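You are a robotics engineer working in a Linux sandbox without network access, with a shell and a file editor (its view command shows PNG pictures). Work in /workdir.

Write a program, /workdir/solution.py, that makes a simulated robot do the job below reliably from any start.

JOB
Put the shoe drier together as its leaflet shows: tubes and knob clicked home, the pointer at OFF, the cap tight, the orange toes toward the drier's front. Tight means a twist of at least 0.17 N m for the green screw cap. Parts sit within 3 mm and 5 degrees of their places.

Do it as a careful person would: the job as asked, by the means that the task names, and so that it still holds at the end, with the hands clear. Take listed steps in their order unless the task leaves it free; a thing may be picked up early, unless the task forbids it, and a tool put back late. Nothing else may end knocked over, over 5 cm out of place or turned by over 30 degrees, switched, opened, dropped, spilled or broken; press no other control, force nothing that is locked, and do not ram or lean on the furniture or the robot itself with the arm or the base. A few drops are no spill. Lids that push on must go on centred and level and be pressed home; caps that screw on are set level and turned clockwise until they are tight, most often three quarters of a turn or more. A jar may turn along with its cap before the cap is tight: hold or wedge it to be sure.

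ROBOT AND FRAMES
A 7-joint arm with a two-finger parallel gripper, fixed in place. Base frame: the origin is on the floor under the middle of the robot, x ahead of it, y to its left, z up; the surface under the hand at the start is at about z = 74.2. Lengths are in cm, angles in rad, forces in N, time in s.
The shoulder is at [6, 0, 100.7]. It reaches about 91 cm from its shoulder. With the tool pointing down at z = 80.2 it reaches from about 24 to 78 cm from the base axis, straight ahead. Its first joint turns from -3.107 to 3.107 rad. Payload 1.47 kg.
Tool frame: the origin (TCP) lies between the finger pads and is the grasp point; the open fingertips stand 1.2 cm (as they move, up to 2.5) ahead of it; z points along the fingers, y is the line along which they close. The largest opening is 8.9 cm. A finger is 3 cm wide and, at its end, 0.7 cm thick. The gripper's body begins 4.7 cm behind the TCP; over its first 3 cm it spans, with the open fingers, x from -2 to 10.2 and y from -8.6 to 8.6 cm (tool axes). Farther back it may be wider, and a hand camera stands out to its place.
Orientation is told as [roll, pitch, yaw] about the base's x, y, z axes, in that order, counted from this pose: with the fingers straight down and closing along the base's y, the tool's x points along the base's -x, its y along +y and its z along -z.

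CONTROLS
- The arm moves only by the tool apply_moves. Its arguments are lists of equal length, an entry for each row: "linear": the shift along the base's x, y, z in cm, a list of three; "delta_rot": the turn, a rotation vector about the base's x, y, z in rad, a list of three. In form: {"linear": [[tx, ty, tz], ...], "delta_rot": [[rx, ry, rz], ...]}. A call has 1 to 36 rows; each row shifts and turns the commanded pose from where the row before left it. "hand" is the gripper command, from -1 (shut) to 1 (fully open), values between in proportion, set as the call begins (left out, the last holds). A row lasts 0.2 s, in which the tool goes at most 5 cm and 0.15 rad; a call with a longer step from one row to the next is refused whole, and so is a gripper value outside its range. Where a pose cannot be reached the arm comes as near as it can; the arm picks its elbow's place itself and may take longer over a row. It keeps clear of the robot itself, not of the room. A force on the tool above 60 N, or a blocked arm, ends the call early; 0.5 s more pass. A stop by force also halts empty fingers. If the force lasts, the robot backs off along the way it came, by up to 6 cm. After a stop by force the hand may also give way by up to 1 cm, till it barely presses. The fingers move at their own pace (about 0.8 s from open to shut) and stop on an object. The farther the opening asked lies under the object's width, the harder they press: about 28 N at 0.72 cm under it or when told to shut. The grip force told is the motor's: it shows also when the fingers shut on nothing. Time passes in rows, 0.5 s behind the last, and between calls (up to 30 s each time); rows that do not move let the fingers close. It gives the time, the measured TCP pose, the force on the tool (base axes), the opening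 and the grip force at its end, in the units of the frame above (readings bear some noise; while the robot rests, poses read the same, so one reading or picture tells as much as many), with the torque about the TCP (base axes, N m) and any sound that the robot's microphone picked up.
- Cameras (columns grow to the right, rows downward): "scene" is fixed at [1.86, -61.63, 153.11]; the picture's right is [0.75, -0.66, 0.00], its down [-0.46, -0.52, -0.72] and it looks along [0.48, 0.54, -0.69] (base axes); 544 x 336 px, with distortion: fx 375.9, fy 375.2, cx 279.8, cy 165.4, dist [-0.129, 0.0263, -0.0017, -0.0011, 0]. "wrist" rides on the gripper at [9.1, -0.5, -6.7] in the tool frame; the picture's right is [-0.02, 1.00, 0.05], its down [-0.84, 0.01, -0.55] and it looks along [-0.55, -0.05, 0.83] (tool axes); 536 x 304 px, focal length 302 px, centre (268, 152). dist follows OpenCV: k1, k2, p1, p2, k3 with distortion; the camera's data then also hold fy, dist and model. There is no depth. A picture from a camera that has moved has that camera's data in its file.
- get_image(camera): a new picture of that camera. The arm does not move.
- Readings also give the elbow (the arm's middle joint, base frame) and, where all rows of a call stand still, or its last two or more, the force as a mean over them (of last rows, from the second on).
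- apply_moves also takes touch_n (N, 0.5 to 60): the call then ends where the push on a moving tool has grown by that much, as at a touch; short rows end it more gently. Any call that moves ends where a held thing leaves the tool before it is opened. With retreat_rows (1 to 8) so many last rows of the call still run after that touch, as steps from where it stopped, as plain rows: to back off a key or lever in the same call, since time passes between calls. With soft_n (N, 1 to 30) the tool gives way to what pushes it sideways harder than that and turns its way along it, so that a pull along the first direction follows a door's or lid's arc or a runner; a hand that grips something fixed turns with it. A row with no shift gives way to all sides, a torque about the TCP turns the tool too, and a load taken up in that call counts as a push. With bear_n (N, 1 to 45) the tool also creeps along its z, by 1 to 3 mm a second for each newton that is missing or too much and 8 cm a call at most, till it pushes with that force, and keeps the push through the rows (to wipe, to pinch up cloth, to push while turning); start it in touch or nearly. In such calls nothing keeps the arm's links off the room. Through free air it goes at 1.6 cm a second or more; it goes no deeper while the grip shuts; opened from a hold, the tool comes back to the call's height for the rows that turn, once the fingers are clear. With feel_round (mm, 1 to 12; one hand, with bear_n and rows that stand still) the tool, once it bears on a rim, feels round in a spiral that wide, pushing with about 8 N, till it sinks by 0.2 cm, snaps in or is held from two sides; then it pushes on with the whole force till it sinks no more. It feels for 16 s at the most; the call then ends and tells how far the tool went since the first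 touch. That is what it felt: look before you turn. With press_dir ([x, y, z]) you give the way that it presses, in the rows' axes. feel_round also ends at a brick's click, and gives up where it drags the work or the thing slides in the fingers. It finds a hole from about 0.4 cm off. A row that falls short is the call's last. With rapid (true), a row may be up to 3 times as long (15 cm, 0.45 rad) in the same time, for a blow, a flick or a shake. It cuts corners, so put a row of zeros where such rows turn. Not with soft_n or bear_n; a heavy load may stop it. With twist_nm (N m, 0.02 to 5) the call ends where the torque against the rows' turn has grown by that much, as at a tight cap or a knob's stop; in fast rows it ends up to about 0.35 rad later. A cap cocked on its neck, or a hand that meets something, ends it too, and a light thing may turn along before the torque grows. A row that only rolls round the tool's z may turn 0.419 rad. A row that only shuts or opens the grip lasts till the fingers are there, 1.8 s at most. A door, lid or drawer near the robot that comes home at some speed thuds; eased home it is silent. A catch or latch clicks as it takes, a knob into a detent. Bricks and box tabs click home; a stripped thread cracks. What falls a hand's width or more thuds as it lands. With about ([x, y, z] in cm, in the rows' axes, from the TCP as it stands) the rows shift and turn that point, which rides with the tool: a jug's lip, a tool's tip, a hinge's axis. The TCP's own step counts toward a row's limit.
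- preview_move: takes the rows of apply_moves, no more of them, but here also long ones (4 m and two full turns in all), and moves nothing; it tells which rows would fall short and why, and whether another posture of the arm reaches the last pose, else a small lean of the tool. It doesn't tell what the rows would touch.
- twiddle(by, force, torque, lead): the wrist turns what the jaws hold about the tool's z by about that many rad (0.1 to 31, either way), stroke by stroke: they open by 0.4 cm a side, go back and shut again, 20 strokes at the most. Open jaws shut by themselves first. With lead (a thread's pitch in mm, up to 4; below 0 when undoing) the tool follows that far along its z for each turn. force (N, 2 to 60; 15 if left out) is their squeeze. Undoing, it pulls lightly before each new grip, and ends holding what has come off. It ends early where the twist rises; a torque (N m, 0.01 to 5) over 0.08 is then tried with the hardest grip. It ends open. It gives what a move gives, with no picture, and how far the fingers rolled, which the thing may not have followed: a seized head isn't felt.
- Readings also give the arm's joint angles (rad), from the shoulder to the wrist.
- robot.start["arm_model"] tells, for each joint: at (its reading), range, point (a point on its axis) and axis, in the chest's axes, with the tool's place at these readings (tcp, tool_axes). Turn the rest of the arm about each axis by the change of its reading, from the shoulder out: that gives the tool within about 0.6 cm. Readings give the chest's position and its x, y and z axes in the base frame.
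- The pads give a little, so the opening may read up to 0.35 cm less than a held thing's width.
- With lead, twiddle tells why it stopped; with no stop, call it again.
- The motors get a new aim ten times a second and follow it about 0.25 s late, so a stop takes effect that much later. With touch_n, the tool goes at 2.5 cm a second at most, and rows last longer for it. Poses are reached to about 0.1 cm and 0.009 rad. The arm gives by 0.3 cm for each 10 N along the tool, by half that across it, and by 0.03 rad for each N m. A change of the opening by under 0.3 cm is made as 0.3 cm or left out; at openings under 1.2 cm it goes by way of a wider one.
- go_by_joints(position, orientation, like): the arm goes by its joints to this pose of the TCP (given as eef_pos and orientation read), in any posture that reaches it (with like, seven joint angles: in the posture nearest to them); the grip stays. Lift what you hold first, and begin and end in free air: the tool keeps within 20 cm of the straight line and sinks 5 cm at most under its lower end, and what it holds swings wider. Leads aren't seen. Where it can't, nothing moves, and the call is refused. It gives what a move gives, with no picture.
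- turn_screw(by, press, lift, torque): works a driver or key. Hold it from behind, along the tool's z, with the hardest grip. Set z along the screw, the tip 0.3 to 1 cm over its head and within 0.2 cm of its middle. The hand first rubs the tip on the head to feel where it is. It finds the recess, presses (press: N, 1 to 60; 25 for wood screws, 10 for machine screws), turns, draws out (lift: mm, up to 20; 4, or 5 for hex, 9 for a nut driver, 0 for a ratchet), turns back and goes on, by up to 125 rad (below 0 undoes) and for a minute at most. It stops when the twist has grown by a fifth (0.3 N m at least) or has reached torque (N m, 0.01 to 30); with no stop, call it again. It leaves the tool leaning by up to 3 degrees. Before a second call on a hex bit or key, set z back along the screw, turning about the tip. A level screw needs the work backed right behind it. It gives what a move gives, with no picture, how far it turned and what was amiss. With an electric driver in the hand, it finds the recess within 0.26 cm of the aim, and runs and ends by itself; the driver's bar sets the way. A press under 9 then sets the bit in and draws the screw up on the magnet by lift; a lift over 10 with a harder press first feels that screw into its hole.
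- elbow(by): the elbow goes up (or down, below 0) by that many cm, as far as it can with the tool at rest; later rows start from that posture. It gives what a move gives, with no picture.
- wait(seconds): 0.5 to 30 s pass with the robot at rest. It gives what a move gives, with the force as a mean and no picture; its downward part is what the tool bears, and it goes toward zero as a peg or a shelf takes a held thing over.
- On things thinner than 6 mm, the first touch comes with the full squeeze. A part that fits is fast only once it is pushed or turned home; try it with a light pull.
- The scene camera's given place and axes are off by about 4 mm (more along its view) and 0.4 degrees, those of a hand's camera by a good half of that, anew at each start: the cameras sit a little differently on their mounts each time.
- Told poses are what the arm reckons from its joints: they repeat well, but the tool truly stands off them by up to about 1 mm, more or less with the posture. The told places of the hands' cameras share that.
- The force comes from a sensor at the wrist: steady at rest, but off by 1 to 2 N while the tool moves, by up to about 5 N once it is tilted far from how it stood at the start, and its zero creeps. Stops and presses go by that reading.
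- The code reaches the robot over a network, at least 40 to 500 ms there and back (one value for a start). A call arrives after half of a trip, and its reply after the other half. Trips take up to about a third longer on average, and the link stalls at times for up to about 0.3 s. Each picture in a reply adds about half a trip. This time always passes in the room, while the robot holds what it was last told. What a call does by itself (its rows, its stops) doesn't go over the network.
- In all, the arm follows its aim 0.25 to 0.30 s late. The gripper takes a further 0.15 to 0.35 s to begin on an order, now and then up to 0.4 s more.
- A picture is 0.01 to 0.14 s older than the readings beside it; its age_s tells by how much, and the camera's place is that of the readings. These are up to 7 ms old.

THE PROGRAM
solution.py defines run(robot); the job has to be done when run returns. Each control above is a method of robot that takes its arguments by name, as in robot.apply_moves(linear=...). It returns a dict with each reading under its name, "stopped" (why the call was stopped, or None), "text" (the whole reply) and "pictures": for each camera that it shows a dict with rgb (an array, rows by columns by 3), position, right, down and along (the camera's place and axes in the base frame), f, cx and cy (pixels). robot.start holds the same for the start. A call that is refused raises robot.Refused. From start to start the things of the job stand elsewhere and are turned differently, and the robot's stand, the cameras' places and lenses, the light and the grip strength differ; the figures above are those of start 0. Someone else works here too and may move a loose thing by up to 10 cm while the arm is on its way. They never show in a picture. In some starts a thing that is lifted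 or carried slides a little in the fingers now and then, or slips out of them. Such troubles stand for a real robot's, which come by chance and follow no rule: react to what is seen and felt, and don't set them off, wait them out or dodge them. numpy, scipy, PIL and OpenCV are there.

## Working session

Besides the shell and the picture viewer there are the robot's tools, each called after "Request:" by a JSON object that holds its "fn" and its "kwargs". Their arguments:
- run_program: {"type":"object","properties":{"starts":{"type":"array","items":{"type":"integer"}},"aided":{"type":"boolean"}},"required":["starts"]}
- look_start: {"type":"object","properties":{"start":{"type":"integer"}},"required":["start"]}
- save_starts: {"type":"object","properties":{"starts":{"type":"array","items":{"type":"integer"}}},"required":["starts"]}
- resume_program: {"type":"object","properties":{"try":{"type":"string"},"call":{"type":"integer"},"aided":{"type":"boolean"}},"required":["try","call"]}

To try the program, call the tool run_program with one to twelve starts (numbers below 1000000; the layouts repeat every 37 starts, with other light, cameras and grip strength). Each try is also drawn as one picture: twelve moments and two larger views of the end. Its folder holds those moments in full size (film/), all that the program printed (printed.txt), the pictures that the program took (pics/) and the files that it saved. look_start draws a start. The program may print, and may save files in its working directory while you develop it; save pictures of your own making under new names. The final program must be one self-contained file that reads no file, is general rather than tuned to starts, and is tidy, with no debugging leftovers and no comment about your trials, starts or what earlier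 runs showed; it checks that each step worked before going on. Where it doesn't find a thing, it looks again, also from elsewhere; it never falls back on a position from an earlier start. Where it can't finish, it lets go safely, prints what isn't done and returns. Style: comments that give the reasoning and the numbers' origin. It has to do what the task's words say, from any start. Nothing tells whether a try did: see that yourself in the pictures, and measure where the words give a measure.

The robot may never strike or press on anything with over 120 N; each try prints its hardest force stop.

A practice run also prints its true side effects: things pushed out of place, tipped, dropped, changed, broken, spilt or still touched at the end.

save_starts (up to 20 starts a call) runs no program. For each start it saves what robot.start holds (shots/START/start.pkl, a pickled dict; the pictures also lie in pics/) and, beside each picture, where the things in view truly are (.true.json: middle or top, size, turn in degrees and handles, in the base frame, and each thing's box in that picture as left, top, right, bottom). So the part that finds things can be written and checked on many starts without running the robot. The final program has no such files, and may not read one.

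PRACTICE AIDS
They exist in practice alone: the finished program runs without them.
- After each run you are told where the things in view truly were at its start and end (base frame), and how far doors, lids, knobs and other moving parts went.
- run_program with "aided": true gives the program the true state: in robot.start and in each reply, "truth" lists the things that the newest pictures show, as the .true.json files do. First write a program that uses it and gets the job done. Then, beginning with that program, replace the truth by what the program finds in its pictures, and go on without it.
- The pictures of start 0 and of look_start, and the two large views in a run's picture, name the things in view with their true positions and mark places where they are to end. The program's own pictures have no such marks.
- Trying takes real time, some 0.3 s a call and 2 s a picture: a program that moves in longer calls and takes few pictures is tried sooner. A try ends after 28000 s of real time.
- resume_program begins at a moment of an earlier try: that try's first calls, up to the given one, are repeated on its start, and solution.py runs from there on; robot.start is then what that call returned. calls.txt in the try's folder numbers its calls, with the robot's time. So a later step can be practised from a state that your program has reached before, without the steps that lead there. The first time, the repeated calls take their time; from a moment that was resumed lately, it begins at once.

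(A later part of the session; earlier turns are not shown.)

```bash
        """Stands the held part on the mat."""
        arm, kind = self.arm, self.held.kind
        self.travel(goal.raised(2) @ self.held.pose.inverse())
        if not arm.touch(arm.aim.raised(-3), 3, step=0.2):
            raise Trouble("the mat was not felt under it")
        self.bench.loose.append(Part(kind, goal))
        self.let_go()

    def set_aside(self):
        """Draws the held part out of wherever it is, and stands it on a free place."""
        arm, bench, hold = self.arm, self.bench, self.held.pose.inverse()
        arm.move(arm.aim.raised(5), step=1.0)
        obstacles, options = bench.obstacles(), []
        for cost, goal, drop in standing_goals(bench, arm.tool.t)(self.grasp):
            tool = goal @ hold
            way = obstacles.corridor([tool.raised(drop), tool, tool.backed(self.grasp.back)], arm.opening + RELEASE)
            if way:
                options.append((cost + way[0], goal))
        if not options:
            raise Trouble("there is no free place to put it")
        self.stand(min(options, key=lambda option: option[0])[1])

    # ----- Setting a part into its seat. `mouth` is its pose there, in the base's frame. -----

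    def over(self, mouth, height, offset=(0.0, 0.0)):
        """The tool's pose that holds the part this high over the mouth, shifted along the hand's x and y."""
        tool = (self.bench.base @ mouth).raised(height) @ self.held.pose.inverse()
        return tool.shifted(offset[0] * np.cross(UP, tool.R[:, 1]) + offset[1] * tool.R[:, 1])

    def depth(self, mouth):
        return (self.bench.base @ mouth).t[2] - self.in_hand().pose.t[2]

    def gauge(self, mouth):
        """Measures how the part sits in the fingers, since it may have slid or swivelled on the way.

        The slanting camera cannot tell a slide along the fingers from a shift across them, so the part
        is first lowered onto its seat's rim, which gives its height.
        """
        arm, kind = self.arm, self.held.kind
        if arm.touch(arm.trimmed(self.over(mouth, 0.5, ASIDE)), 3, step=0.25):
            arm.glide(arm.aim.raised(0.5))
        view = self.look_at_base()
        if not arm.touch(arm.aim.raised(-1.5), 2.5, step=0.1):
            raise Trouble("the rim of its seat was not felt")
        note("touch", -self.depth(mouth))
        felt = view.tool @ arm.tool.inverse() @ self.in_hand().pose.raised(self.depth(mouth))
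        arm.glide(arm.aim.raised(0.7))
        # A wide search finds a swivelled part but may be misled by shadows; the better fit counts.
        freedom = (0.1, 0.06, 0.01, 0.003, 0.01 if kind.round else 0.02, 0.003)
        fits = [fit_pose(felt, [view], part_matcher(kind, count=400), reaches, freedom, view.tool.backed(-1))
                for reaches in ((2, 2, 1.5), (12, 8, 5, 3, 2, 1.5))]
        fit = max(fits, key=lambda f: f.support)
        note("held", [round(f.support, 2) for f in fits], (fit.pose.t - felt.t) @ view.tool.R, rot_vector(fit.pose.R @ felt.R.T) @ view.tool.R)
        pose = with_pointer(kind, fit.pose if fit.support > 0.6 else felt, [view])
        self.held = Part(kind, view.tool.inverse() @ pose)

    def sink(self, mouth, depth):
        """Lowers the part as far as it goes lightly, and tells whether that is this deep."""
        arm = self.arm
        for _ in range(3):
            arm.touch(arm.aim.raised(self.depth(mouth) - depth - 0.5), 6, step=0.2)
            note("sink", self.depth(mouth), depth, (self.in_hand().pose.t - (self.bench.base @ mouth).t) @ arm.tool.R)
            if self.depth(mouth) > max(depth - 0.2, 0.6 * depth):
                return True
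            if self.depth(mouth) < 0.07:
                return False
            arm.lean(10)  # it has caught on the chamfer or rubs in the hole: let that guide it
            arm.lean(10)
        return False

    def insert(self, step, goal):
        arm, bench = self.arm, self.bench
        mouth = Pose(bench.base.R.T @ goal.R, bench.seat(step, step.mouth).t)
        high = self.over(mouth, 3.0, ASIDE)
        self.travel(high if any_posture(high) is not None else self.over(mouth, HOVER))
        for tries in (TRIES[:3], TRIES):
            self.look_at_base()
            self.gauge(mouth)
            arm.glide(arm.trimmed(self.over(mouth, 0.5)), still=2)
            arm.tare()
            self.look_at_base()
            starts = [arm.trimmed(self.over(mouth, 0.3, offset)) for offset in tries]
            for start in starts:
                arm.glide(start)
                if self.sink(mouth, (step.mouth - step.stop) * bench.scale):
                    return
                arm.glide(arm.aim.raised(start.t[2] + 0.2 - arm.aim.t[2]), step=0.5)
            arm.glide(arm.trimmed(self.over(mouth, HOVER, ASIDE)))
        raise Trouble("it does not go into its seat")

    # ----- Making it fast -----

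    def snapped(self):
        """A catch snaps as it takes, and pops if it comes off again."""
        return [sound for sound in self.arm.sounds if sound in ("snap", "pop")][-1:] == ["snap"]

    def touch_top(self, part):
        """Sets the shut fingers on a fitted part, and tells how far it stands proud of its home."""
        arm, bench = self.arm, self.bench
        tool, joints = pressing_pose(bench.base(part.pose.t) + part.kind.height * UP, bench.obstacles(but=part), arm.aim)
        self.travel(tool.raised(HOVER), joints)
        arm.shut()
        arm.tare()
        if not arm.touch(arm.trimmed(tool.raised(-0.6)), 3, step=0.15):
            raise Trouble("it is not felt in its seat")
        note("top", arm.tool.t[2] - tool.t[2])
        return arm.tool.t[2] - tool.t[2]

    def press(self, part):
        """Pushes on the part's top, harder and harder, until it snaps in."""
        arm = self.arm
        self.touch_top(part)
        clear = arm.aim.raised(HOVER)
        for _ in range(24):
            if self.snapped() or arm.force[2] > HARDEST_PRESS - 2:
                break
            arm.lean(HARDEST_PRESS)
        note("pressed", arm.force, arm.sounds)
        arm.glide(clear, step=0.5)
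        if not self.snapped():
            raise Trouble("it did not click home")

    def straddle(self, part, tips):
        """Brings the upright, open fingers round a fitted round part, their tips this high over its foot.

        Gives how far the hand can turn from there, clockwise (below 0) and the other way.
        """
        arm, bench, kind = self.arm, self.bench, part.kind
        width = 2 * kind.sections[0, 1]
        obstacles, axis = bench.obstacles(but=part), bench.base(part.pose.t)
        tool = Pose(rot_z(math.atan2(-arm.aim.R[0, 1], arm.aim.R[1, 1])) @ TOOL_DOWN, axis).raised(tips + tip_ahead(width))
        self.grasp = Grasp(0, None, 0, width, width + RELEASE, kind.height - tips + 1.5, 0)
        arm.open(width + RELEASE)
        arm.glide(arm.trimmed(tool.raised(arm.tool.t[2] - tool.t[2])))
        if arm.touch(arm.trimmed(tool), 6, step=0.4):
            raise Trouble("the fingers met something on their way to it")

        def free(turn):  # the last joint turns against the hand's yaw
            joints = arm.joints - turn * np.eye(7)[6]
            inward = abs(joints[6]) < max(1.7, abs(arm.joints[6]))
            return inward and obstacles.clearance(joints, width + RELEASE) > 0.1

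        return [max(itertools.takewhile(free, sign * np.arange(0.1, 4.7, 0.1)), key=abs, default=0.0) for sign in (-1, 1)]

    def point_knob(self, part):
        """Checks the pointer while the knob still sits loose on its shaft, and turns it to OFF."""
        arm, bench = self.arm, self.bench
        for _ in range(4):
            view = self.look_at_base()
            off = pointer_turn(part.kind, bench.base @ part.pose, [view])
            note("pointer", off and np.degrees(off))
            if off is None:
                raise Trouble("its pointer is not to be seen")
            if abs(off) < math.radians(2):
                return
            self.straddle(part, 0.65)
            arm.shut()
            arm.glide(arm.aim.turned(-off * UP, arm.aim.t), turn=0.05)
            self.let_go()
        raise Trouble("its pointer does not stay at OFF")

    def screw(self, part):
        """Screws the cap down stroke by stroke, and tightens it."""
        arm = self.arm
        clockwise, back = self.straddle(part, 1.2)
        stroke = min(back - clockwise, 3.2)
        if stroke < 0.5:
            raise Trouble("there is no room to turn it")
        start = arm.aim.turned(min(back, max(0.0, clockwise + stroke)) * UP, arm.aim.t)
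        for _ in range(math.ceil(20 / stroke)):  # the thread is less than two turns long
            arm.roll(start)
            arm.tare()
            arm.shut()
            arm.lean(7)
            if arm.screw(stroke, 0.1) and self.tighten():
                break
            arm.open(self.grasp.opening)
        else:
            raise Trouble("it does not get tight")
        self.let_go()
        proud = self.touch_top(part)
        arm.glide(arm.aim.raised(HOVER))
        if proud > 0.28:
            raise Trouble("it is tight but not down")

    def tighten(self):
        """Turns on in small steps, as a stopped stroke springs back. Pushing down keeps the base from turning along."""
        arm, twists = self.arm, []
        for _ in range(3):
            arm.lean(14)
        while len(twists) < 14 and min(twists[-2:], default=0) < TIGHT:
            arm.glide(arm.aim.turned(-0.04 * UP, arm.tool.t), still=2)
            twists.append(arm.twist)
        note("twists", np.array(twists))
        return np.mean(twists[-2:]) > 0.2  # pads that slip short of TIGHT have still done enough


E
cat > src/90_job.py <<'E'
# ---------------------------------------------------------------------------------------------
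# The job
# ---------------------------------------------------------------------------------------------

PATIENCE = 6  # so many troubles with one step, and the job is given up


class Job:
    def __init__(self, robot):
        self.arm = Arm(robot)
        self.bench = self.hand = None
        self.todo = list(STEPS)
        self.done = {}      # step: its Part among the bench's fitted ones, from the moment it is set in
        self.upset = set()  # kinds of which one may have fallen
        self.failed = []    # tool poses of this step's grasps that came to nothing

    def take_stock(self, views):
        """Finds the loose parts and the clutter; looks from more places if a part is missing."""
        bench, steps = self.bench, [step for step in self.todo if step not in self.done]
        bench.find_parts(views, steps, self.upset)
        if len(bench.loose) < len(steps):
            views = views + survey(self.arm, azimuth(bench.base.t), WIDER_RINGS)
            bench.find_parts(views, steps, self.upset)
        bench.map_clutter(views)
        note("stock", [(k.name, p.t.round(1).tolist(), round(p.tilt, 1)) for k, p in bench.loose])

    def check_drier(self, views):
        """Finds the base again, and puts nozzles that have come off back on the list; the rest is held fast."""
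        bench = self.bench
        if not bench.refit_base(views, reaches=(10, 6, 4, 2, 1.5)):
            known, bench.base = bench.base, search_base(views, bench.base.t, bench.base.t[2], [bench.scale])[0]
            if not bench.refit_base(views, reaches=(10, 6, 4, 2, 1.5)):
                bench.base = known
                raise Trouble("the drier's base is not to be seen")
        for step in [step for step in self.done if "nozzle" in step.name]:
            score = bench.sight_in_seat(step, step.home, views).score
            note("nozzle", score)
            if score < 0.45:
                self.forget(step)

    def forget(self, step):
        """The step's part is not in its seat after all."""
        part = self.done.pop(step)
        self.bench.fitted = [other for other in self.bench.fitted if other is not part]
        self.todo = [other for other in STEPS if other in self.todo or other == step]
        self.upset.add(step.name)

    def plan(self, part, goals):
        bench = self.bench

        def penalty(grasp):
            tool = part.pose @ grasp.hold
            return 1.5 * sum(norm(tool.t - bad.t) < 1 and norm(rot_vector(tool.R @ bad.R.T)) < 0.3 for bad in self.failed)

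        options = [grasp._replace(cost=grasp.cost + penalty(grasp))
                   for grasp in grasps(part, bench.scale, bench.floor(part.pose(part.kind.middle)))]
        return choose(sorted(options, key=lambda g: g.cost), bench.obstacles(but=part), part, goals, self.arm.joints)

    def fetch(self, step, insist):
        """Takes a part for the step so that it can be fitted, and gives its pose in the seat.

        One that has fallen over, stands far out or is hemmed in is first stood up on a free place.
        """
        bench, hand = self.bench, self.hand
        for _ in range(3):
            parts = sorted((part for part in bench.loose if part.kind.name == step.name), key=lambda p: p.pose.tilt)
            if not parts:
                raise Trouble("it is not to be seen")
            goals = fitting_goals(self.arm, bench, step)
            plans = [self.plan(part, goals) for part in parts if part.pose.tilt < 0.3]
            direct = any(plans)
            for part in () if direct else parts:
                part = hand.inspect(part) if part.pose.tilt > 0.3 else part
                plans = [self.plan(part, standing_goals(bench, part.pose.t, but=part))]
                if any(plans):
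                    break
            if not any(plans):
                raise Trouble("there is no way to take it")
            plan = min(filter(None, plans), key=lambda p: p.cost)
            note("PLAN", step.name, direct, plan.cost, plan.grasp.cost, np.degrees(plan.grasp.lean))
            self.failed.append(plan.part.pose @ plan.grasp.hold)
            hand.pick(plan, insist)
            if direct:
                return plan.goal
            hand.stand(plan.goal)
        raise Trouble("there is no grasp that reaches its seat")

    def install(self, step, insist):
        bench, hand = self.bench, self.hand
        if step not in self.done:
            goal = self.fetch(step, insist)
            self.arm.sounds.clear()
            hand.insert(step, goal)
            self.done[step] = Part(bench.kinds[step.name], bench.seat(step, step.home))
            bench.fitted.append(self.done[step])
            hand.let_go()
            score = bench.sight_in_seat(step, step.stop, [hand.look_at_base()]).score
            note("seated", score)
        part = self.done[step]
        if step.name == "knob":
            hand.point_knob(part)
        if step.name in SNAPPING:
            hand.press(part)
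        if step.name == "cap":
            hand.screw(part)

    def free_hand(self):
        """Leaves the hand empty and open, high over the table."""
        arm, hand = self.arm, self.hand
        if hand.held:
            self.upset.add(hand.held.kind.name)
            arm.shut()
            if arm.opening > 0.5:
                hand.set_aside()
        if hand.grasp:
            hand.let_go()
        rise(arm)
        arm.open(FULL_OPENING)

    def work(self):
        arm = self.arm
        self.bench, views = find_base(arm)
        self.hand = Hand(arm, self.bench)
        self.take_stock(views)
        troubles, stale = 0, False
        while self.todo or stale:
            try:
                if stale:
                    self.free_hand()
                    views = survey(arm, azimuth(self.bench.base.t) + 0.12 * (troubles % 3 - 1), RINGS)
                    self.check_drier(views)
                    self.take_stock(views)
                    stale = False
                while self.todo:
                    self.install(self.todo[0], insist=troubles > 1)
                    self.todo.pop(0)
                    troubles, self.failed = 0, []
                self.free_hand()
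                self.check_drier(views_from(arm, round_about(self.bench.base.t, SAFE_HEIGHT + 6)))
                stale = bool(self.todo)
            except Trouble as trouble:
                print(f"{self.todo[0].name if self.todo else 'last look'}: {trouble}")
                note("TROUBLE", trouble)
                troubles, stale = troubles + 1, True
                if troubles == PATIENCE:
                    self.free_hand()
                    return


def note(*words):
    pass


def run(robot):
    job = Job(robot)
    try:
        job.work()
    except Trouble as trouble:
        print(trouble)
    print("Not done: " + ", ".join(step.name for step in job.todo) if job.todo else "The shoe drier is put together.")
E
python - <<'E'
s=open('/workdir/src/70_bench.py').read()
s=s.replace('''    def sight(self, name''','''    def refit_loose(self, part, view):
        """A loose part's pose from a close look, or None if it is no longer there."""
        kind, known = part
        packed = known.tilt < 0.01 and known.t[2] < self.floor(known.t) - 0.5
        shown = Kind(kind.name, self.scale, (self.floor(known.t) - known.t[2]) / self.scale) if packed else kind
        score, _, pose = settle(shown, known, [view], (0.3, 0.3, 0, 0, 0, 0 if kind.round and known.tilt < 0.3 else 0.05),
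                                self.parts(but=part), (8, 5, 3, 2, 1.5))
        note("refit", kind.name, score, pose.t - known.t)
        return with_pointer(kind, pose, [view]) if score > 0.5 and norm(pose.t - known.t) < 0.7 else None

    def sight(self, name''')
open('/workdir/src/70_bench.py','w').write(s)
s=open('/workdir/src/80_grasps.py').read()
s=s.replace('''# `hold` is the tool's pose in the part's frame; `back` is the way along the fingers that frees the part.
Grasp = namedtuple("Grasp", "cost hold lean width opening back")''','''# `hold` is the tool's pose in the part's frame; `back` is the way along the fingers that frees them of
# the part, and `lift` the way up that frees the part of a pocket.
Grasp = namedtuple("Grasp", "cost hold lean width opening back lift")''')
s=s.replace("1.2 - between[:, 2].min()))","1.2 - between[:, 2].min(), lift))").replace("    fallen = pose.tilt > 0.3\n","    fallen, lift = pose.tilt > 0.3, max(3.0, floor + 1.5 - pose.t[2])\n")
s=s.replace("tool, tool.raised(3)], grasp.opening)","tool, tool.raised(grasp.lift)], grasp.opening)").replace("    return sorted(found, key=lambda grasp: grasp.cost)\n","    return found\n")
s=s.replace("grasp.width + 0.9)","grasp.width + RELEASE)").replace("PLAY = 2.2   # cm by which the fingers open wider than the part\n","PLAY = 2.2   # cm by which the fingers open wider than a part to take it\nRELEASE = 1.0  # and to let it go; more could brush a neighbour\n")
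open('/workdir/src/80_grasps.py','w').write(s)
s=open('/workdir/src/88_hand.py').read()
s=s.replace("RELEASE = 1.0       # cm by which the fingers open to let go; more could brush a neighbour\n","")
s=s.replace('''        stroke = min(back - clockwise, 3.2)
''','''        stroke = min(back - clockwise, 3.0)
''').replace('''        start = arm.aim.turned(min(back, max(0.0, clockwise + stroke)) * UP, arm.aim.t)
''','''        start = arm.aim.turned(max(0.0, clockwise + stroke) * UP, arm.aim.t)
''').replace('''            arm.roll(start)
''','''            arm.glide(start, turn=0.3, still=2)
''').replace('''            if arm.screw(stroke, 0.1) and self.tighten():
''','''            end = arm.aim.turned(-stroke * UP, arm.aim.t).raised(-THREAD_LEAD * stroke)
            if arm.move(end, turn=0.1, twist_nm=0.1) and self.tighten():
''').replace("arm.glide(start, turn=0.3, still=2)","arm.glide(start, still=2)")
open('/workdir/src/88_hand.py','w').write(s)
s=open('/workdir/dev.py').read()
s=s.replace("held=j and j.held and (j.held.kind.name, j.held.pose.R, j.held.pose.t)","held=j and j.hand and j.hand.held and (j.hand.held.kind.name, j.hand.held.pose.R, j.hand.held.pose.t)")
open('/workdir/dev.py','w').write(s)
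s=open('/workdir/dv.py').read()
s=s.replace("View(p,lens,tool_pose(l['reading']),l['reading']['gripper_width'])","View(p,lens,camera_pose(p)@camera_pose(L[0]['pic']).inverse()@tool_pose(L[0]['reading']),l['reading']['gripper_width'])")
open('/workdir/dv.py','w').write(s)
E
cd /workdir; ./build.sh dev; python -m pyflakes prog.py 2>&1 | head; python -c "import prog"; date
```

```text
python3.13: No module named pyflakes
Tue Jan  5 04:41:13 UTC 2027
```

Request:
{"fn": "run_program", "kwargs": {"starts": [2,13,21,6], "aided": true}}

```text
start 2: the program ran to its end; ended at 967 s after 615 calls; force stops 0; side effects: none; picture: runs/010_start2/film.png
truly, at the start (base frame, cm): shoe drier base middle [43.3, 39.4, 78.3], turned -82.0 degrees; orange shoe nozzle middle [13.5, 68.2, 79.0], turned 39.0 degrees; blue glove nozzle middle [32.7, 26.1, 78.7], turned 104.0 degrees; orange shoe nozzle middle [23.6, 31.7, 79.0], turned -26.0 degrees; blue glove nozzle middle [39.6, 0.3, 78.7], turned -70.0 degrees; air filter middle [48.0, 11.8, 78.6], turned 142.0 degrees; cedar scent block middle [7.7, 44.2, 76.7], turned 57.0 degrees; long air tube middle [30.9, 56.2, 82.4], turned -56.0 degrees; short air tube middle [25.6, 64.1, 80.0], turned -56.0 degrees; long air tube middle [65.8, 19.4, 82.4], turned -35.0 degrees; short air tube middle [58.2, 25.2, 80.0], turned -38.0 degrees; green screw cap middle [14.9, 45.2, 78.2], turned 5.0 degrees; black timer knob middle [54.6, 7.2, 77.7], turned -59.0 degrees; packing insert middle [56.7, 15.3, 75.9], turned -38.0 degrees
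truly, at the end (base frame, cm): shoe drier base middle [43.3, 39.4, 78.3], turned -82.0 degrees; orange shoe nozzle middle [46.6, 34.5, 94.2], turned -82.0 degrees; blue glove nozzle middle [41.7, 30.4, 89.2], turned 98.0 degrees; orange shoe nozzle middle [45.1, 45.0, 94.2], turned -82.0 degrees; blue glove nozzle middle [39.2, 47.6, 89.2], turned 98.0 degrees; air filter middle [47.0, 39.9, 79.8], turned 98.0 degrees; long air tube middle [46.3, 45.2, 85.0], turned -82.0 degrees; short air tube middle [39.2, 47.7, 82.7], turned -82.0 degrees; long air tube middle [47.8, 34.7, 85.0], turned -82.0 degrees; short air tube middle [41.7, 30.3, 82.7], turned 98.0 degrees; green screw cap middle [39.9, 41.7, 82.0], turned -147.0 degrees; black timer knob middle [40.7, 36.3, 81.5], turned -81.0 degrees; air freshener can middle [72.9, -5.0, 85.7], turned 156.0 degrees; packing insert middle [56.7, 15.3, 75.9], turned -38.0 degrees
truly, parts that move: card box left lid wing turns from 90 (shut) to 0 (open) degrees: 0 at the start, 0 to 0 on the way, 0 at the end; card box lid turns from 90 (shut) to 0 (open) degrees: 0 at the start, 0 to 0 on the way, 0 at the end; card box left back ear turns from 90 (shut) to 0 (open) degrees: 0 at the start, 0 to 0 on the way, 0 at the end; card box lid flap turns from 90 (shut) to 0 (open) degrees: 0 at the start, 0 to 0 on the way, 0 at the end
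last look: the drier's base is not to be seen
last look: the drier's base is not to be seen
last look: the drier's base is not to be seen
last look: the drier's base is not to be seen
last look: the drier's base is not to be seen
last look: the drier's base is not to be seen
The shoe drier is put together.

start 13: the program ran to its end; ended at 1091 s after 783 calls; force stops 0; side effects: none; picture: runs/010_start13/film.png
truly, at the start (base frame, cm): shoe drier base middle [39.8, 42.1, 78.4], turned -26.0 degrees; orange shoe nozzle middle [24.0, 73.2, 79.1], turned 36.0 degrees; blue glove nozzle middle [6.1, 37.0, 78.8], turned -87.0 degrees; orange shoe nozzle middle [51.1, 18.3, 79.9], turned -22.0 degrees; blue glove nozzle middle [73.7, 31.9, 78.8], turned -90.0 degrees; air filter middle [48.1, 10.8, 78.6], turned 158.0 degrees; cedar scent block middle [16.4, 33.9, 76.5], turned 130.0 degrees; long air tube middle [64.6, 23.9, 82.8], turned -23.0 degrees; short air tube middle [23.7, 59.1, 80.2], turned 142.0 degrees; long air tube middle [55.0, 27.8, 82.8], turned 158.0 degrees; short air tube middle [15.5, 65.5, 80.2], turned -37.0 degrees; green screw cap middle [12.4, 41.9, 78.2], turned 152.0 degrees; black timer knob middle [56.9, 5.5, 77.7], turned 145.0 degrees; packing insert middle [56.2, 17.0, 75.7], turned -22.0 degrees; air freshener can middle [30.5, 22.6, 85.4], turned -48.0 degrees
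truly, at the end (base frame, cm): shoe drier base middle [39.8, 42.2, 78.4], turned -26.0 degrees; orange shoe nozzle middle [23.8, 69.3, 77.1], turned 13.0 degrees; blue glove nozzle middle [29.9, 43.5, 90.3], turned -26.0 degrees; orange shoe nozzle middle [35.8, 47.3, 95.7], turned -26.0 degrees; blue glove nozzle middle [47.0, 35.2, 90.3], turned 154.0 degrees; air filter middle [41.6, 45.9, 79.9], turned 154.0 degrees; long air tube middle [46.8, 43.3, 85.7], turned -26.0 degrees; short air tube middle [29.8, 43.5, 83.1], turned 154.0 degrees; long air tube middle [36.4, 48.4, 85.7], turned 154.0 degrees; short air tube middle [47.0, 35.2, 83.1], turned 154.0 degrees; green screw cap middle [35.6, 40.5, 82.4], turned -20.0 degrees; black timer knob middle [41.0, 37.8, 81.8], turned -26.0 degrees; air freshener can middle [30.5, 22.6, 85.4], turned -48.0 degrees; packing insert middle [56.2, 17.0, 75.7], turned -22.0 degrees
truly, parts that move: card box left lid wing turns from 90 (shut) to 0 (open) degrees: 0 at the start, 0 to 0 on the way, 0 at the end; card box left back ear turns from 90 (shut) to 0 (open) degrees: 0 at the start, 0 to 0 on the way, 0 at the end; card box lid flap turns from 90 (shut) to 0 (open) degrees: 0 at the start, 0 to 0 on the way, 0 at the end; card box lid turns from 90 (shut) to 0 (open) degrees: 0 at the start, 0 to 0 on the way, 0 at the end
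blue nozzle: it does not go into its seat
blue nozzle: the drier's base is not to be seen
blue nozzle: the drier's base is not to be seen
orange nozzle: the fingers did not close on it as planned
orange nozzle: the drier's base is not to be seen
orange nozzle: the drier's base is not to be seen
orange nozzle: the drier's base is not to be seen
orange nozzle: the drier's base is not to be seen
orange nozzle: the drier's base is not to be seen
Not done: orange nozzle

start 21: the program ran to its end; ended at 1179 s after 713 calls; force stops 0; side effects: none; picture: runs/010_start21/film.png
truly, at the start (base frame, cm): shoe drier base middle [53.9, 2.8, 76.7], turned -12.0 degrees; orange shoe nozzle middle [58.1, 47.9, 77.4], turned 53.0 degrees; blue glove nozzle middle [34.2, 1.0, 77.2], turned 101.0 degrees; orange shoe nozzle middle [44.4, 33.1, 78.2], turned -66.0 degrees; blue glove nozzle middle [49.6, 24.4, 78.0], turned -68.0 degrees; air filter middle [37.2, 29.9, 77.0], turned 114.0 degrees; cedar scent block middle [70.7, 30.6, 75.0], turned 84.0 degrees; long air tube middle [59.2, -18.3, 81.0], turned 101.0 degrees; short air tube middle [53.6, 37.2, 78.5], turned -67.0 degrees; long air tube middle [61.1, -28.2, 81.0], turned 101.0 degrees; short air tube middle [57.6, 28.0, 78.5], turned 114.0 degrees; green screw cap middle [41.4, -31.0, 76.6], turned -77.0 degrees; black timer knob middle [42.6, 21.4, 76.1], turned -5.0 degrees; packing insert middle [47.1, 28.8, 74.1], turned -66.0 degrees
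truly, at the end (base frame, cm): shoe drier base middle [53.9, 2.8, 76.7], turned -12.0 degrees; orange shoe nozzle middle [67.8, 49.2, 77.4], turned 61.0 degrees; blue glove nozzle middle [44.2, 1.8, 88.3], turned 168.0 degrees; orange shoe nozzle middle [48.9, 6.6, 93.6], turned -12.0 degrees; blue glove nozzle middle [62.4, -2.0, 88.3], turned 168.0 degrees; air filter middle [54.7, 6.7, 78.3], turned -12.0 degrees; long air tube middle [60.2, 5.6, 83.8], turned 168.0 degrees; short air tube middle [62.4, -2.0, 81.3], turned 168.0 degrees; long air tube middle [49.2, 7.9, 83.8], turned 168.0 degrees; short air tube middle [44.2, 1.7, 81.3], turned 168.0 degrees; green screw cap middle [50.4, 0.2, 80.6], turned -138.0 degrees; black timer knob middle [56.1, -0.9, 80.1], turned -11.0 degrees; air freshener can middle [35.1, -52.4, 83.9], turned 31.0 degrees; packing insert middle [51.0, -25.0, 74.1], turned -79.0 degrees
truly, parts that move: card box lid flap turns from 90 (shut) to 0 (open) degrees: 0 at the start, 0 to 0 on the way, 0 at the end; card box left lid wing turns from 90 (shut) to 0 (open) degrees: 0 at the start, 0 to 0 on the way, 0 at the end; card box left back ear turns from 90 (shut) to 0 (open) degrees: 0 at the start, 0 to 0 on the way, 0 at the end; card box lid turns from 90 (shut) to 0 (open) degrees: 0 at the start, 0 to 0 on the way, 0 at the end
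filter: it does not go into its seat
orange nozzle: it is no longer where it was seen
orange nozzle: the drier's base is not to be seen
orange nozzle: the drier's base is not to be seen
orange nozzle: the drier's base is not to be seen
orange nozzle: the drier's base is not to be seen
orange nozzle: the drier's base is not to be seen
Not done: orange nozzle

start 6: the program ran to its end; ended at 1774 s after 734 calls; force stops 1, the hardest at 60 N; side effects: none; picture: runs/010_start6/film.png
truly, at the start (base frame, cm): shoe drier base middle [50.5, 43.0, 78.3], turned -67.0 degrees; orange shoe nozzle middle [14.8, 71.4, 78.9], turned -41.0 degrees; blue glove nozzle middle [31.5, 38.0, 78.7], turned -7.0 degrees; orange shoe nozzle middle [40.3, 33.5, 78.9], turned -164.0 degrees; blue glove nozzle middle [72.0, 6.4, 78.7], turned 122.0 degrees; air filter middle [31.9, 58.5, 78.5], turned -50.0 degrees; cedar scent block middle [46.5, 65.1, 76.6], turned 122.0 degrees; long air tube middle [13.0, 55.0, 82.2], turned -51.0 degrees; short air tube middle [49.5, 11.0, 79.9], turned -46.0 degrees; long air tube middle [19.0, 47.7, 82.2], turned -50.0 degrees; short air tube middle [56.3, 4.5, 79.9], turned -43.0 degrees; green screw cap middle [63.6, 21.5, 78.1], turned -107.0 degrees; black timer knob middle [27.5, 64.0, 77.6], turned -57.0 degrees; packing insert middle [22.7, 56.9, 75.8], turned 130.0 degrees
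truly, at the end (base frame, cm): shoe drier base middle [50.6, 43.0, 78.3], turned -67.0 degrees; orange shoe nozzle middle [14.8, 71.4, 78.9], turned -41.0 degrees; blue glove nozzle middle [31.5, 38.0, 78.7], turned -7.0 degrees; orange shoe nozzle middle [40.3, 33.5, 78.9], turned -164.0 degrees; blue glove nozzle middle [72.0, 6.4, 78.7], turned 122.0 degrees; air filter middle [54.1, 44.5, 79.7], turned -67.0 degrees; cedar scent block middle [46.7, 44.4, 80.9], turned 76.0 degrees; long air tube middle [13.0, 55.0, 82.2], turned -51.0 degrees; short air tube middle [49.5, 11.0, 79.9], turned -46.0 degrees; long air tube middle [19.0, 47.7, 82.2], turned -50.0 degrees; short air tube middle [56.3, 4.5, 79.9], turned -43.0 degrees; green screw cap middle [62.7, 41.7, 76.2], turned -39.0 degrees; black timer knob middle [48.9, 39.3, 81.4], turned -64.0 degrees; shoe drier leaflet middle [68.7, 65.4, 88.1], turned -59.0 degrees; packing insert middle [58.9, 14.0, 75.8], turned 136.0 degrees
truly, parts that move: card box lid flap turns from 90 (shut) to 0 (open) degrees: 0 at the start, 0 to 0 on the way, 0 at the end; card box left lid wing turns from 90 (shut) to 0 (open) degrees: 0 at the start, 0 to 0 on the way, 0 at the end; card box left back ear turns from 90 (shut) to 0 (open) degrees: 0 at the start, 0 to 0 on the way, 0 at the end
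cap: it does not get tight
cap: the part slipped out of the fingers
cap: the part slipped out of the fingers
cap: the part slipped out of the fingers
cap: it does not get tight
cap: it does not get tight
Not done: cap, short tube, short tube, long tube, long tube, blue nozzle, blue nozzle, orange nozzle, orange nozzle
```

```bash
cd /workdir && cat > nt.sh <<'E'
#!/bin/bash
# compact notes of a run
grep '^#' runs/$1/trace.txt | grep -v '^# base True' | sed -E 's/^# //; s/ +/ /g; s/\[ /[/g; s/([0-9]\.[0-9][0-9])[0-9]+/\1/g; s/np.float64//g; s/^base False.*/NOBASE/; s/^stock.*/stock/' | tr '\n' '|' | sed 's/|PLAN/\nPLAN/g'; echo
E
chmod +x nt.sh; for s in 2 13 21 6; do echo == $s; ./nt.sh 010_start$s | cut -c1-900; done
```

```text
== 2
stock
PLAN cedar True 0.23 0.00 0.00|refit cedar 0.86 [-0.06 0.02 0. ]|grip 2.44 2.43|touch 0.09|held [(0.97), (0.97)] [-0.06 -0.00 0.00] [0.00 -0.01 0. ]|sink 2.06 2.08 [-0.09 0.04 2.06]|seated 0.91
PLAN filter True 1.59 0.00 0.00|refit filter 0.86 [0.09 0.09 0. ]|grip 1.12 1.00|touch -0.00|held [(0.87), (0.57)] [0.03 -0.03 -0.00] [0.00 0.01 -0. ]|sink 3.78 3.78 [0.12 -0.03 3.78]|seated 0.28
PLAN knob True 2.33 0.00 0.00|refit knob 0.92 [0.12 0.07 0. ]|grip 2.92 2.87|touch 0.06|held [(1.0), (1.0)] [-0.03 -0.01 0. ] [0. -0.00 0. ]|sink 0.91 0.85 [0.03 0.01 0.91]|seated 0.84|pointer -0.33|top 0.10|pressed [-6.02 -6.04 34.16] ['snap']
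PLAN cap True 0.09 0.00 0.00|refit cap 0.90 [0.00 0.18 0. ]|grip 4.04 4.03|touch 1.27|held [(0.34), (0.59)] [-0.85 -0.04 -0.00] [0. -0.02 -0. ]|sink 0.74 0.30 [0.05 0.01 0.74 ]|seated 0.85|twists [0.12 0.14 0.15 0.17 0.18 0.19 0.15 0.55 0.51]|top -0.00
PLAN short tube True 0.34 0.00 0.00|refit short tube 0.78 [-0.04 0.03 0. ]|grip 2.48 2.45|touch -0.02|held [(0.83), (0.86)] [0.00 0.02 0.00] [-0.00 0.00 0. ]|sink 2.12 2.12 [0.04 0.05 2.12 ]|seated 0.74|top 0.13|pressed [-2.05 -3.32 15.79] ['snap']
PLAN short tube True 1.02 0.52 -7.50|refit short tube 0.82 [-0.06 0.07 0. ]|grip 2.48 2.45|touch 0.01|held [(0.87), (0.81)] [-0.05 -0.02 0.00] [0.00 -0.00 -0. ]|sink 0.12 2.12 [0.06 -0.10 0.11]|sink 0.10 2.12 [0.06 -0.10 0.10]|sink 0.14 2.12 [0.05 -0.07 0.14]|sink 0.02 2.12 [0.21 -0.16 0.00]|sink 0.07 2.12 [-0.11 -0.09 0.09]|sink 0.09 2.12 [-0.10 -0.10 0.10]|sink 0.11 2.12 [-0.08 -0.09 0.12]|touch -0.00|held [(0.95), (0.91)] [-0.00 0. 0. ] [0. -0.00 -0. ]|sink 2.13 2.12 [0.25 -0.01 2.11]|seated 0.57|top 0.15|pressed [-4.59 -4.06 19.07] ['snap']
PLAN long tube True 0.06 0.00 0.00|refit long tube 0.71 [0.03 0.02 -0. ]|grip 2.48 2.45|NOBASE|NOBASE|touch 0.03|held [(0.76), (0.35)] [-0.03 -0.05 0. ] [0.00 -0.00 -0. ]|NOBASE|sink 2.15 2.12 [-0.07 -0.07 2.15]|NOBASE|seated 0.53|top 0.16|pressed [-2.47 -3.14 17.43] ['snap']
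PLAN long tube True 0.24 0.00 0.00|refit long tube 0.69 [0.03 0.01 -0. ]|grip 2.48 2.45|NOBASE|NOBASE|touch 0.01|held [(0.92), (0.93)] [0.00 -0.04 -0. ] [0.00 -0.00 -0. ]|NOBASE|sink 2.15 2.12 [-0.00 -0.02 2.15]|NOBASE|seated 0.48|top 0.17|pressed [-5.67 -4.13 20.1 ] ['snap']
PLAN blue nozzle True 0.28 0.00 0.00|refit blue nozzle 0.90 [0.10 0.06 0. ]|grip 1.76 1.42|NOBASE|NOBASE|touch 0.11|held [(0.8), (0.83)] [-0.00 -0.02 0. ] [0. -0.00 0.00]|NOBASE|sink 1.51 1.51 [0.18 -0.02 1.51]|NOBASE|seated 0.83
PLAN blue nozzle True 0.29 0.00 0.00|refit blue nozzle 0.93 [0.04 0.02 0. ]|grip 1.76 1.42|NOBASE|NOBASE|touch 0.08|held [(0.93), (0.91)] [0.03 -0.01 0. ] [-0.00 0.00 0.00]|NOBASE|sink 1.53 1.51 [-0.02 -0.00 1.53]|NOBASE|seated 0.91
PLAN orange nozzle True 0.29 0.00 0.00|refit orange nozzle 0.83 [-0.09 0.12 0. ]|grip 4.28 4.21|NOBASE|NOBASE|touch 0.14|held [(0.8), (0.85)] [0.04 0.07 0.01] [-0.00 -0.02 0.00]|NOBASE|sink 1.52 1.51 [0.06 -0.08 1.52]|NOBASE|seated 0.83
PLAN orange nozzle True 0.65 0.00 0.00|refit orange nozzle 0.92 [0.07 0.03 0. ]|grip 4.24 4.21|NOBASE|NOBASE|touch 0.13|held [(0.8), (0.83)] [-0.08 -0.04 -0.00] [0. 0.00 -0. ]|NOBASE|sink 0.19 1.51 [0.03 0.03 0.19]|sink 1.50 1.51 [0.03 0.01 1.50]|NOBASE|seated 0.80|TROUBLE the drier's base is not to be seen|TROUBLE the drier's base is not to be seen|nozzle 0.86|nozzle 0.87|nozzle 0.90|nozzle 0.83|stock|TROUBLE the drier's base is not to be seen|TROUBLE the drier's base is not to be seen|TROUBLE the drier's base is not to be seen|TROUBLE the drier's base is not to be seen|cpu 100.09|
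== 13
stock
PLAN cedar True 0.00 0.00 0.00|refit cedar 0.95 [-0.03 -0.04 -0. ]|grip 2.68 2.67|touch 0.00|held [(1.0), (0.85)] [-0.01 -0.03 0.01 ] [-0. -0.02 0. ]|sink 2.25 2.28 [-0.06 -0.00 2.25]|seated 0.91
PLAN filter True 1.38 0.00 0.00|refit filter 0.74 [0.07 -0.03 0. ]|grip 1.27 1.08|touch 0.93|held [(0.95), (0.91)] [-0.09 -0.05 -0.00] [0.00 -0.03 -0. ]|sink 0.19 4.15 [-0.03 -0.00 0.19]|sink 3.14 4.15 [-0.11 -0.01 3.14]|sink 4.10 4.15 [-0.08 0.02 4.10]|seated 0.35
PLAN knob True 2.13 0.00 0.00|refit knob 0.87 [0.06 -0.03 0. ]|grip 3.19 3.16|touch 0.02|held [(1.0), (1.0)] [0.00 -0.04 -0.00] [0. -0.00 0. ]|sink 1.05 0.93 [0.00 -0.00 1.05]|seated 0.82|pointer -2.52|pointer 0.88|top 0.10|pressed [-5.5 -5.24 26.34] ['snap']
PLAN cap True 0.10 0.00 0.00|refit cap 0.93 [0.02 -0.03 0. ]|grip 4.45 4.42|touch 0.02|held [(0.96), (0.97)] [0.05 -0.02 -0.01] [0. -0.00 0. ]|sink 0.35 0.33 [0.04 0.00 0.35]|seated 0.91|twists [0.13 0.14 0.16 0.16 0.15 0.16 1.13 1.12]|top 0.03
PLAN short tube True 0.22 0.00 0.00|refit short tube 0.72 [-0.2 0.07 -0. ]|grip 2.68 2.69|touch -0.02|held [(0.99), (0.99)] [-0.18 -0.04 0. ] [0. -0.01 -0. ]|sink 2.33 2.33 [-0.03 -0.00 2.33]|seated 0.69|top 0.13|pressed [-3.94 -6.62 25.44] ['snap']
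PLAN short tube True 0.79 0.00 0.00|refit short tube 0.80 [-0.06 0.02 0. ]|grip 2.72 2.69|touch -0.01|held [(0.96), (0.8)] [-0.01 -0.05 0. ] [-0. 0.00 -0. ]|sink 0.20 2.33 [0.03 -0.03 0.2 ]|sink 2.34 2.33 [0.04 -0.04 2.34 ]|seated 0.71|top 0.13|pressed [-5.42 -5.09 20.7 ] ['snap']
PLAN long tube True 0.12 0.00 0.00|refit long tube 0.70 [0.04 -0.02 -0. ]|grip 2.68 2.69|NOBASE|touch 0.21|held [(1.0), (1.0)] [0.00 -0.04 -0. ] [-0.00 -0.00 -0. ]|NOBASE|sink 2.38 2.33 [0.09 -0.03 2.38]|NOBASE|seated 0.71|top 0.15|pressed [-2.59 -3.89 19.29] ['snap']
PLAN long tube True 0.11 0.00 0.00|refit long tube 0.75 [0.07 0.00 -0. ]|grip 2.68 2.69|NOBASE|NOBASE|touch 0.00|held [(0.99), (0.97)] [0.00 -0.01 -0. ] [-0.00 -0.00 -0. ]|NOBASE|sink 2.36 2.33 [0.06 0.02 2.37 ]|NOBASE|seated 0.70|top 0.14|pressed [-6.23 -6.65 24.4 ] ['snap']
PLAN blue nozzle True 0.29 0.00 0.00|refit blue nozzle 0.87 [0.00 -0.04 0. ]|grip 1.99 1.53|NOBASE|NOBASE|touch -0.01|held [(0.99), (0.99)] [0.05 -0.05 0.00] [0.00 0.00 0. ]|NOBASE|sink 0.16 1.66 [0.01 -0.00 0.16 ]|sink 0.16 1.66 [0.00 -0.00 0.16 ]|sink 0.17 1.66 [0.01 -0.00 0.17 ]|sink 0.09 1.66 [0.17 0.04 0.09 ]|sink 0.11 1.66 [0.16 0.03 0.11 ]|sink 0.12 1.66 [0.16 0.02 0.12 ]|sink -0.02 1.66 [-0.17 0.13 -0.02]|NOBASE|NOBASE|touch 0.01|held [(1.0), (1.0)] [-0.00 -0.00 0. ] [0.00 -0.00 0. ]|NOBASE|sink 0.19 1.66 [0.02 -0.01 0.19 ]|sink 1.65 1.66 [0.06 -0.03 1.65 ]|NOBASE|seated 0.83
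PLAN blue nozzle True 1.67 1.57 22.50|refit blue nozzle 0.89 [-0.03 0.03 0. ]|grip 2.24 1.59|NOBASE|NOBASE|touch -0.00|held [(0.71), (0.91)] [-0.58 -0.06 -0.16] [-0.00 -0.07 -0.00]|NOBASE|sink -0.01 1.66 [-0.00 -0.04 -0.01]|sink -0.02 1.66 [0.16 -0.01 0.06]|sink -0.03 1.66 [-0.11 0.00 -0.09]|NOBASE|NOBASE|touch 0.03|held [(0.84), (0.86)] [-0.01 -0.00 -0.02] [-0.00 -0.00 -0.00]|NOBASE|sink -0.00 1.66 [0.00 -0.06 -0.00]|sink -0.02 1.66 [0.25 -0.05 0.10]|sink -0.00 1.66 [-0.08 -0.09 -0.04]|sink -0.02 1.66 [0.06 0.05 0.01 ]|sink -0.01 1.66 [0.04 -0.25 0.01]|sink -0.02 1.66 [0.35 -0.04 0.15]|sink 0.12 1.66 [-0.40 -0.06 -0.06]|sink 0.16 1.66 [-0.41 -0.06 -0.03]|sink 0.18 1.66 [-0.43 -0.08 -0.02]|sink -0.01 1.66 [0.19 0.16 0.08]|sink 0.02 1.66 [-0.13 -0.14 -0.03]|sink 0.05 1.66 [-0.13 0.14 -0.01]|sink 0.02 1.66 [0.18 -0.14 0.11]|TROUBLE it does not go into its seat|TROUBLE the drier's base is n
PLAN blue nozzle True 3.24 2.55 -7.50|refit blue nozzle 0.89 [0.03 -0.08 0. ]|grip 4.28 4.35|NOBASE|NOBASE|touch 0.03|held [(0.97), (0.97)] [0.09 0.04 -0.01] [-0. 0.01 0. ]|NOBASE|sink 1.70 1.66 [0.28 0.05 1.68]|NOBASE|seated 0.87
PLAN orange nozzle True 0.11 0.00 0.00|refit orange nozzle 0.86 [0.02 0.08 0. ]|grip 4.64 4.63|NOBASE|NOBASE|touch 0.03|held [(0.92), (0.94)] [-0.09 -0.01 0.02] [-0. -0.02 0. ]|NOBASE|sink 1.68 1.66 [-0.01 -0.00 1.68]|NOBASE|seated 0.84
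PLAN orange nozzle False 8.12 6.64 45.00|refit orange nozzle 0.95 [-0.04 -0.01 -0. ]|grip 3.19 3.81|TROUBLE the fingers did not close on it as planned|TROUBLE the drier's base is not to be seen|TROUBLE the drier's base is not to be seen|TROUBLE the drier's base is not to be seen|TROUBLE the drier's base is not to be seen|TROUBLE the drier's base is not to be seen|cpu 85.33|
== 21
stock
PLAN cedar True 0.09 0.00 0.00|refit cedar 0.89 [0.01 0.02 0. ]|grip 2.57 2.57|touch 0.05|held [(0.88), (0.88)] [0.04 -0.00 -0.00] [-0. 0.00 -0. ]|sink 2.21 2.21 [0.01 0.09 2.21]|seated 0.91
PLAN filter True 1.41 0.00 0.00|refit filter 0.82 [-0.05 -0.11 0. ]|grip 1.21 1.04|touch -0.00|held [(0.98), (0.52)] [0.05 0.00 -0.00] [-0.00 0.02 0. ]|sink 0.10 4.01 [0.00 0.06 0.10]|sink 0.18 4.01 [0.05 0.09 0.17]|sink 0.23 4.01 [-0.02 0.09 0.23]|sink 0.26 4.01 [0.17 0.03 0.25]|sink 0.33 4.01 [0.18 0.04 0.32]|sink 0.42 4.01 [0.23 0.03 0.41]|sink 0.37 4.01 [-0.14 -0.00 0.37]|sink 0.43 4.01 [-0.11 0.05 0.43]|sink 0.43 4.01 [-0.11 0.04 0.43]|touch -0.02|held [(0.91), (0.95)] [-0.29 -0.00 -0.00] [-0. -0.01 -0. ]|sink 0.40 4.01 [0.08 0.06 0.40]|sink 0.43 4.01 [0.08 0.07 0.43]|sink 0.45 4.01 [0.05 0.10 0.45]|sink 0.48 4.01 [0.24 0.07 0.48]|sink 0.51 4.01 [0.26 0.10 0.51]|sink 0.53 4.01 [0.26 0.06 0.53]|sink 0.47 4.01 [-0.07 0.04 0.47]|sink 0.49 4.01 [-0.05 0.09 0.49]|sink 0.48 4.01 [-0.05 0.05 0.48]|sink -0.08 4.01 [0.02 0.15 -0.08]|sink -0.13 4.01 [0.05 -0.13 -0.13]|sink 0.60 4.01 [0.46 0.0
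PLAN filter True 1.35 0.00 0.00|refit filter 0.87 [-0.04 -0.07 0. ]|grip 1.21 1.04|touch 0.00|held [(0.96), (0.96)] [-0.09 0.02 -0.00] [-0.00 -0.02 0. ]|sink 3.95 4.01 [-0.11 0.00 3.95]|seated 0.32
PLAN knob True 2.08 0.00 0.00|refit knob 0.82 [-0.04 0.02 0. ]|grip 3.12 3.03|touch 0.05|held [(1.0), (1.0)] [-0.08 0.00 -0.00] [0. -0.00 0. ]|sink 1.00 0.90 [-0.03 0.02 1.00]|seated 0.83|pointer 0.08|top 0.19|pressed [-4.66 0.43 15.71] ['snap']
PLAN cap True 0.03 0.00 0.00|refit cap 0.60 [0.00 0.02 0. ]|grip 4.29 4.26|touch 0.03|held [(0.89), (0.76)] [0.04 0.02 -0.01] [-0. -0.01 -0. ]|sink 0.36 0.32 [-0.00 0.02 0.36]|seated 0.86|twists [0.08 0.12 0.13 0.42 0.44]|top 0.11
PLAN short tube True 0.29 0.00 0.00|refit short tube 0.65 [-0.03 0.05 -0. ]|grip 2.65 2.61|touch -0.02|held [(0.94), (0.96)] [-0.09 0.04 0. ] [-0. -0.00 -0. ]|sink 2.27 2.26 [-0.06 -0.00 2.27]|seated 0.83|top 0.25|pressed [-4.99 -0.06 17.63] ['snap']
PLAN short tube True 0.61 0.00 0.00|refit short tube 0.74 [-0.05 0.11 -0. ]|grip 2.65 2.61|touch -0.02|held [(0.99), (0.8)] [-0.09 0.01 -0. ] [-0.00 -0.00 0. ]|sink 0.18 2.26 [0.04 0.05 0.19 ]|sink 2.27 2.26 [0.02 0.03 2.28 ]|seated 0.81|top 0.22|pressed [-6.57 0.04 16.65] ['snap']
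PLAN long tube True 0.12 0.00 0.00|refit long tube 0.75 [0.02 -0.01 0. ]|grip 2.65 2.61|NOBASE|NOBASE|touch -0.03|held [(0.99), (0.66)] [-0.01 -0.02 -0. ] [0.00 0.00 0. ]|NOBASE|sink 2.26 2.26 [-0.06 0.02 2.27 ]|NOBASE|seated 0.85|top 0.25|pressed [-3.07 -0.75 18. ] ['snap']
PLAN long tube True 0.13 0.00 0.00|refit long tube 0.78 [0.01 -0.02 0. ]|grip 2.61 2.61|NOBASE|NOBASE|touch 0.01|held [(0.95), (0.96)] [0.03 0.01 0. ] [-0. 0.01 0. ]|NOBASE|sink 2.30 2.26 [0.08 0.02 2.29]|NOBASE|seated 0.75|top 0.26|pressed [-3.23 -0.09 16.24] ['snap']
PLAN blue nozzle True 0.32 0.00 0.00|refit blue nozzle 0.88 [-0.00 -0.02 0. ]|grip 1.95 1.51|NOBASE|NOBASE|touch 0.07|held [(0.86), (0.86)] [0.03 -0.00 -0.00] [-0.00 0.00 0.00]|NOBASE|sink 0.20 1.60 [0.02 -0.05 0.20]|sink 1.60 1.60 [-0.02 -0.05 1.60]|NOBASE|seated 0.87
PLAN blue nozzle True 0.51 0.00 0.00|refit blue nozzle 0.71 [0.10 -0.13 0. ]|grip 1.95 1.51|NOBASE|NOBASE|touch 0.04|held [(0.83), (0.88)] [0.18 -0.01 -0.00] [0.00 0.01 -0. ]|NOBASE|sink 1.57 1.60 [0.10 -0.02 1.56]|NOBASE|seated 0.87
PLAN orange nozzle True 0.16 0.00 0.00|refit orange nozzle 0.76 [0.06 0.03 0. ]|grip 4.49 4.48|NOBASE|NOBASE|touch -0.04|held [(0.89), (0.86)] [-0.01 -0.04 0.01] [0. -0.01 -0. ]|NOBASE|sink 0.08 1.60 [0.02 0.10 0.09 ]|sink 1.60 1.60 [-0.01 0.00 1.60]|NOBASE|seated 0.90
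PLAN orange nozzle True 0.10 0.00 0.00|refit orange nozzle 0.06 [0.00 -0.09 -0. ]|TROUBLE it is no longer where it was seen|TROUBLE the drier's base is not to be seen|TROUBLE the drier's base is not to be seen|TROUBLE the drier's base is not to be seen|TROUBLE the drier's base is not to be seen|TROUBLE the drier's base is not to be seen|cpu 80.69|
== 6
REFUSED go_by_joints it found no way there; nothing moved {'position': [-28.26, 50.05, 111.52], 'orientation': [0.0, 0.64, -0.97], 'like': [2.17, -0.01, 0.0, 1.90, -0.00, 0.60, 0.01]}|REFUSED go_by_joints it found no way there; nothing moved {'position': [-15.06, 37.08, 112.39], 'orientation': [0.0, 0.44, -1.06], 'like': [2.09, -0.51, 0.0, 2.23, -0.00, 0.97, 0.01]}|stock
PLAN cedar False 2.52 1.04 -15.00|refit cedar 0.94 [-0.11 -0.01 0. ]|grip 2.45 2.43
PLAN cedar True 0.22 0.00 0.00|refit cedar 0.94 [0.04 0.00 0. ]|grip 2.42 2.43|touch 0.00|held [(1.0), (0.99)] [-0.01 -0.00 0.01 ] [0. -0.02 0. ]|sink 2.06 2.08 [-0.05 0.01 2.06]|seated 0.95
PLAN filter True 1.40 0.00 0.00|refit filter 0.82 [-0.05 -0.04 0. ]|grip 1.15 1.00|touch -0.06|held [(0.94), (0.94)] [-0.13 -0.01 0. ] [-0.00 -0.03 -0.00]|sink 3.75 3.78 [-0.09 0.03 3.75]|seated 0.51
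PLAN knob True 2.14 0.00 0.00|refit knob 0.86 [-0.07 -0.05 0. ]|grip 2.90 2.88|touch 0.06|held [(1.0), (1.0)] [-0.02 -0.00 -0.01] [0. -0.01 0. ]|sink 0.89 0.85 [-0.08 0.00 0.88]|seated 0.84|pointer 1.94|top 0.11|pressed [-6.05 -4.68 36.11] ['snap']
PLAN cap True 0.16 0.00 0.00|refit cap 0.62 [-0.07 0.05 0. ]|grip 3.99 4.03|touch 1.25|held [(0.47), (0.63)] [-0.74 -0.15 -0.00] [0.00 -0.01 -0. ]|sink -0.12 0.30 [-0.08 0.05 -0.12]|sink -0.14 0.30 [0.16 0.04 -0.14 ]|sink 0.78 0.30 [-0.21 -0.01 0.78]|seated 0.71|TROUBLE it does not get tight|REFUSED go_by_joints it found no way there; nothing moved {'position': [-28.28, 50.04, 111.52], 'orientation': [-5.55e-17, 0.64, -0.97], 'like': [2.17, -0.01, 0.0, 1.90, -0.00, 0.60, 0.01]}|REFUSED go_by_joints it found no way there; nothing moved {'position': [-15.07, 37.07, 112.39], 'orientation': [-1.11e-16, 0.44, -1.06], 'like': [2.09, -0.51, 0.0, 2.23, -0.00, 0.97, 0.01]}|stock|TROUBLE the part slipped out of the fingers|REFUSED go_by_joints it found no way there; nothing moved {'position': [-28.27, 50.05, 111.52], 'orientation': [0.0, 0.64, -0.97], 'like': [2.17, -0.01, 0.0, 1.90, -0.00, 0.60, 
```

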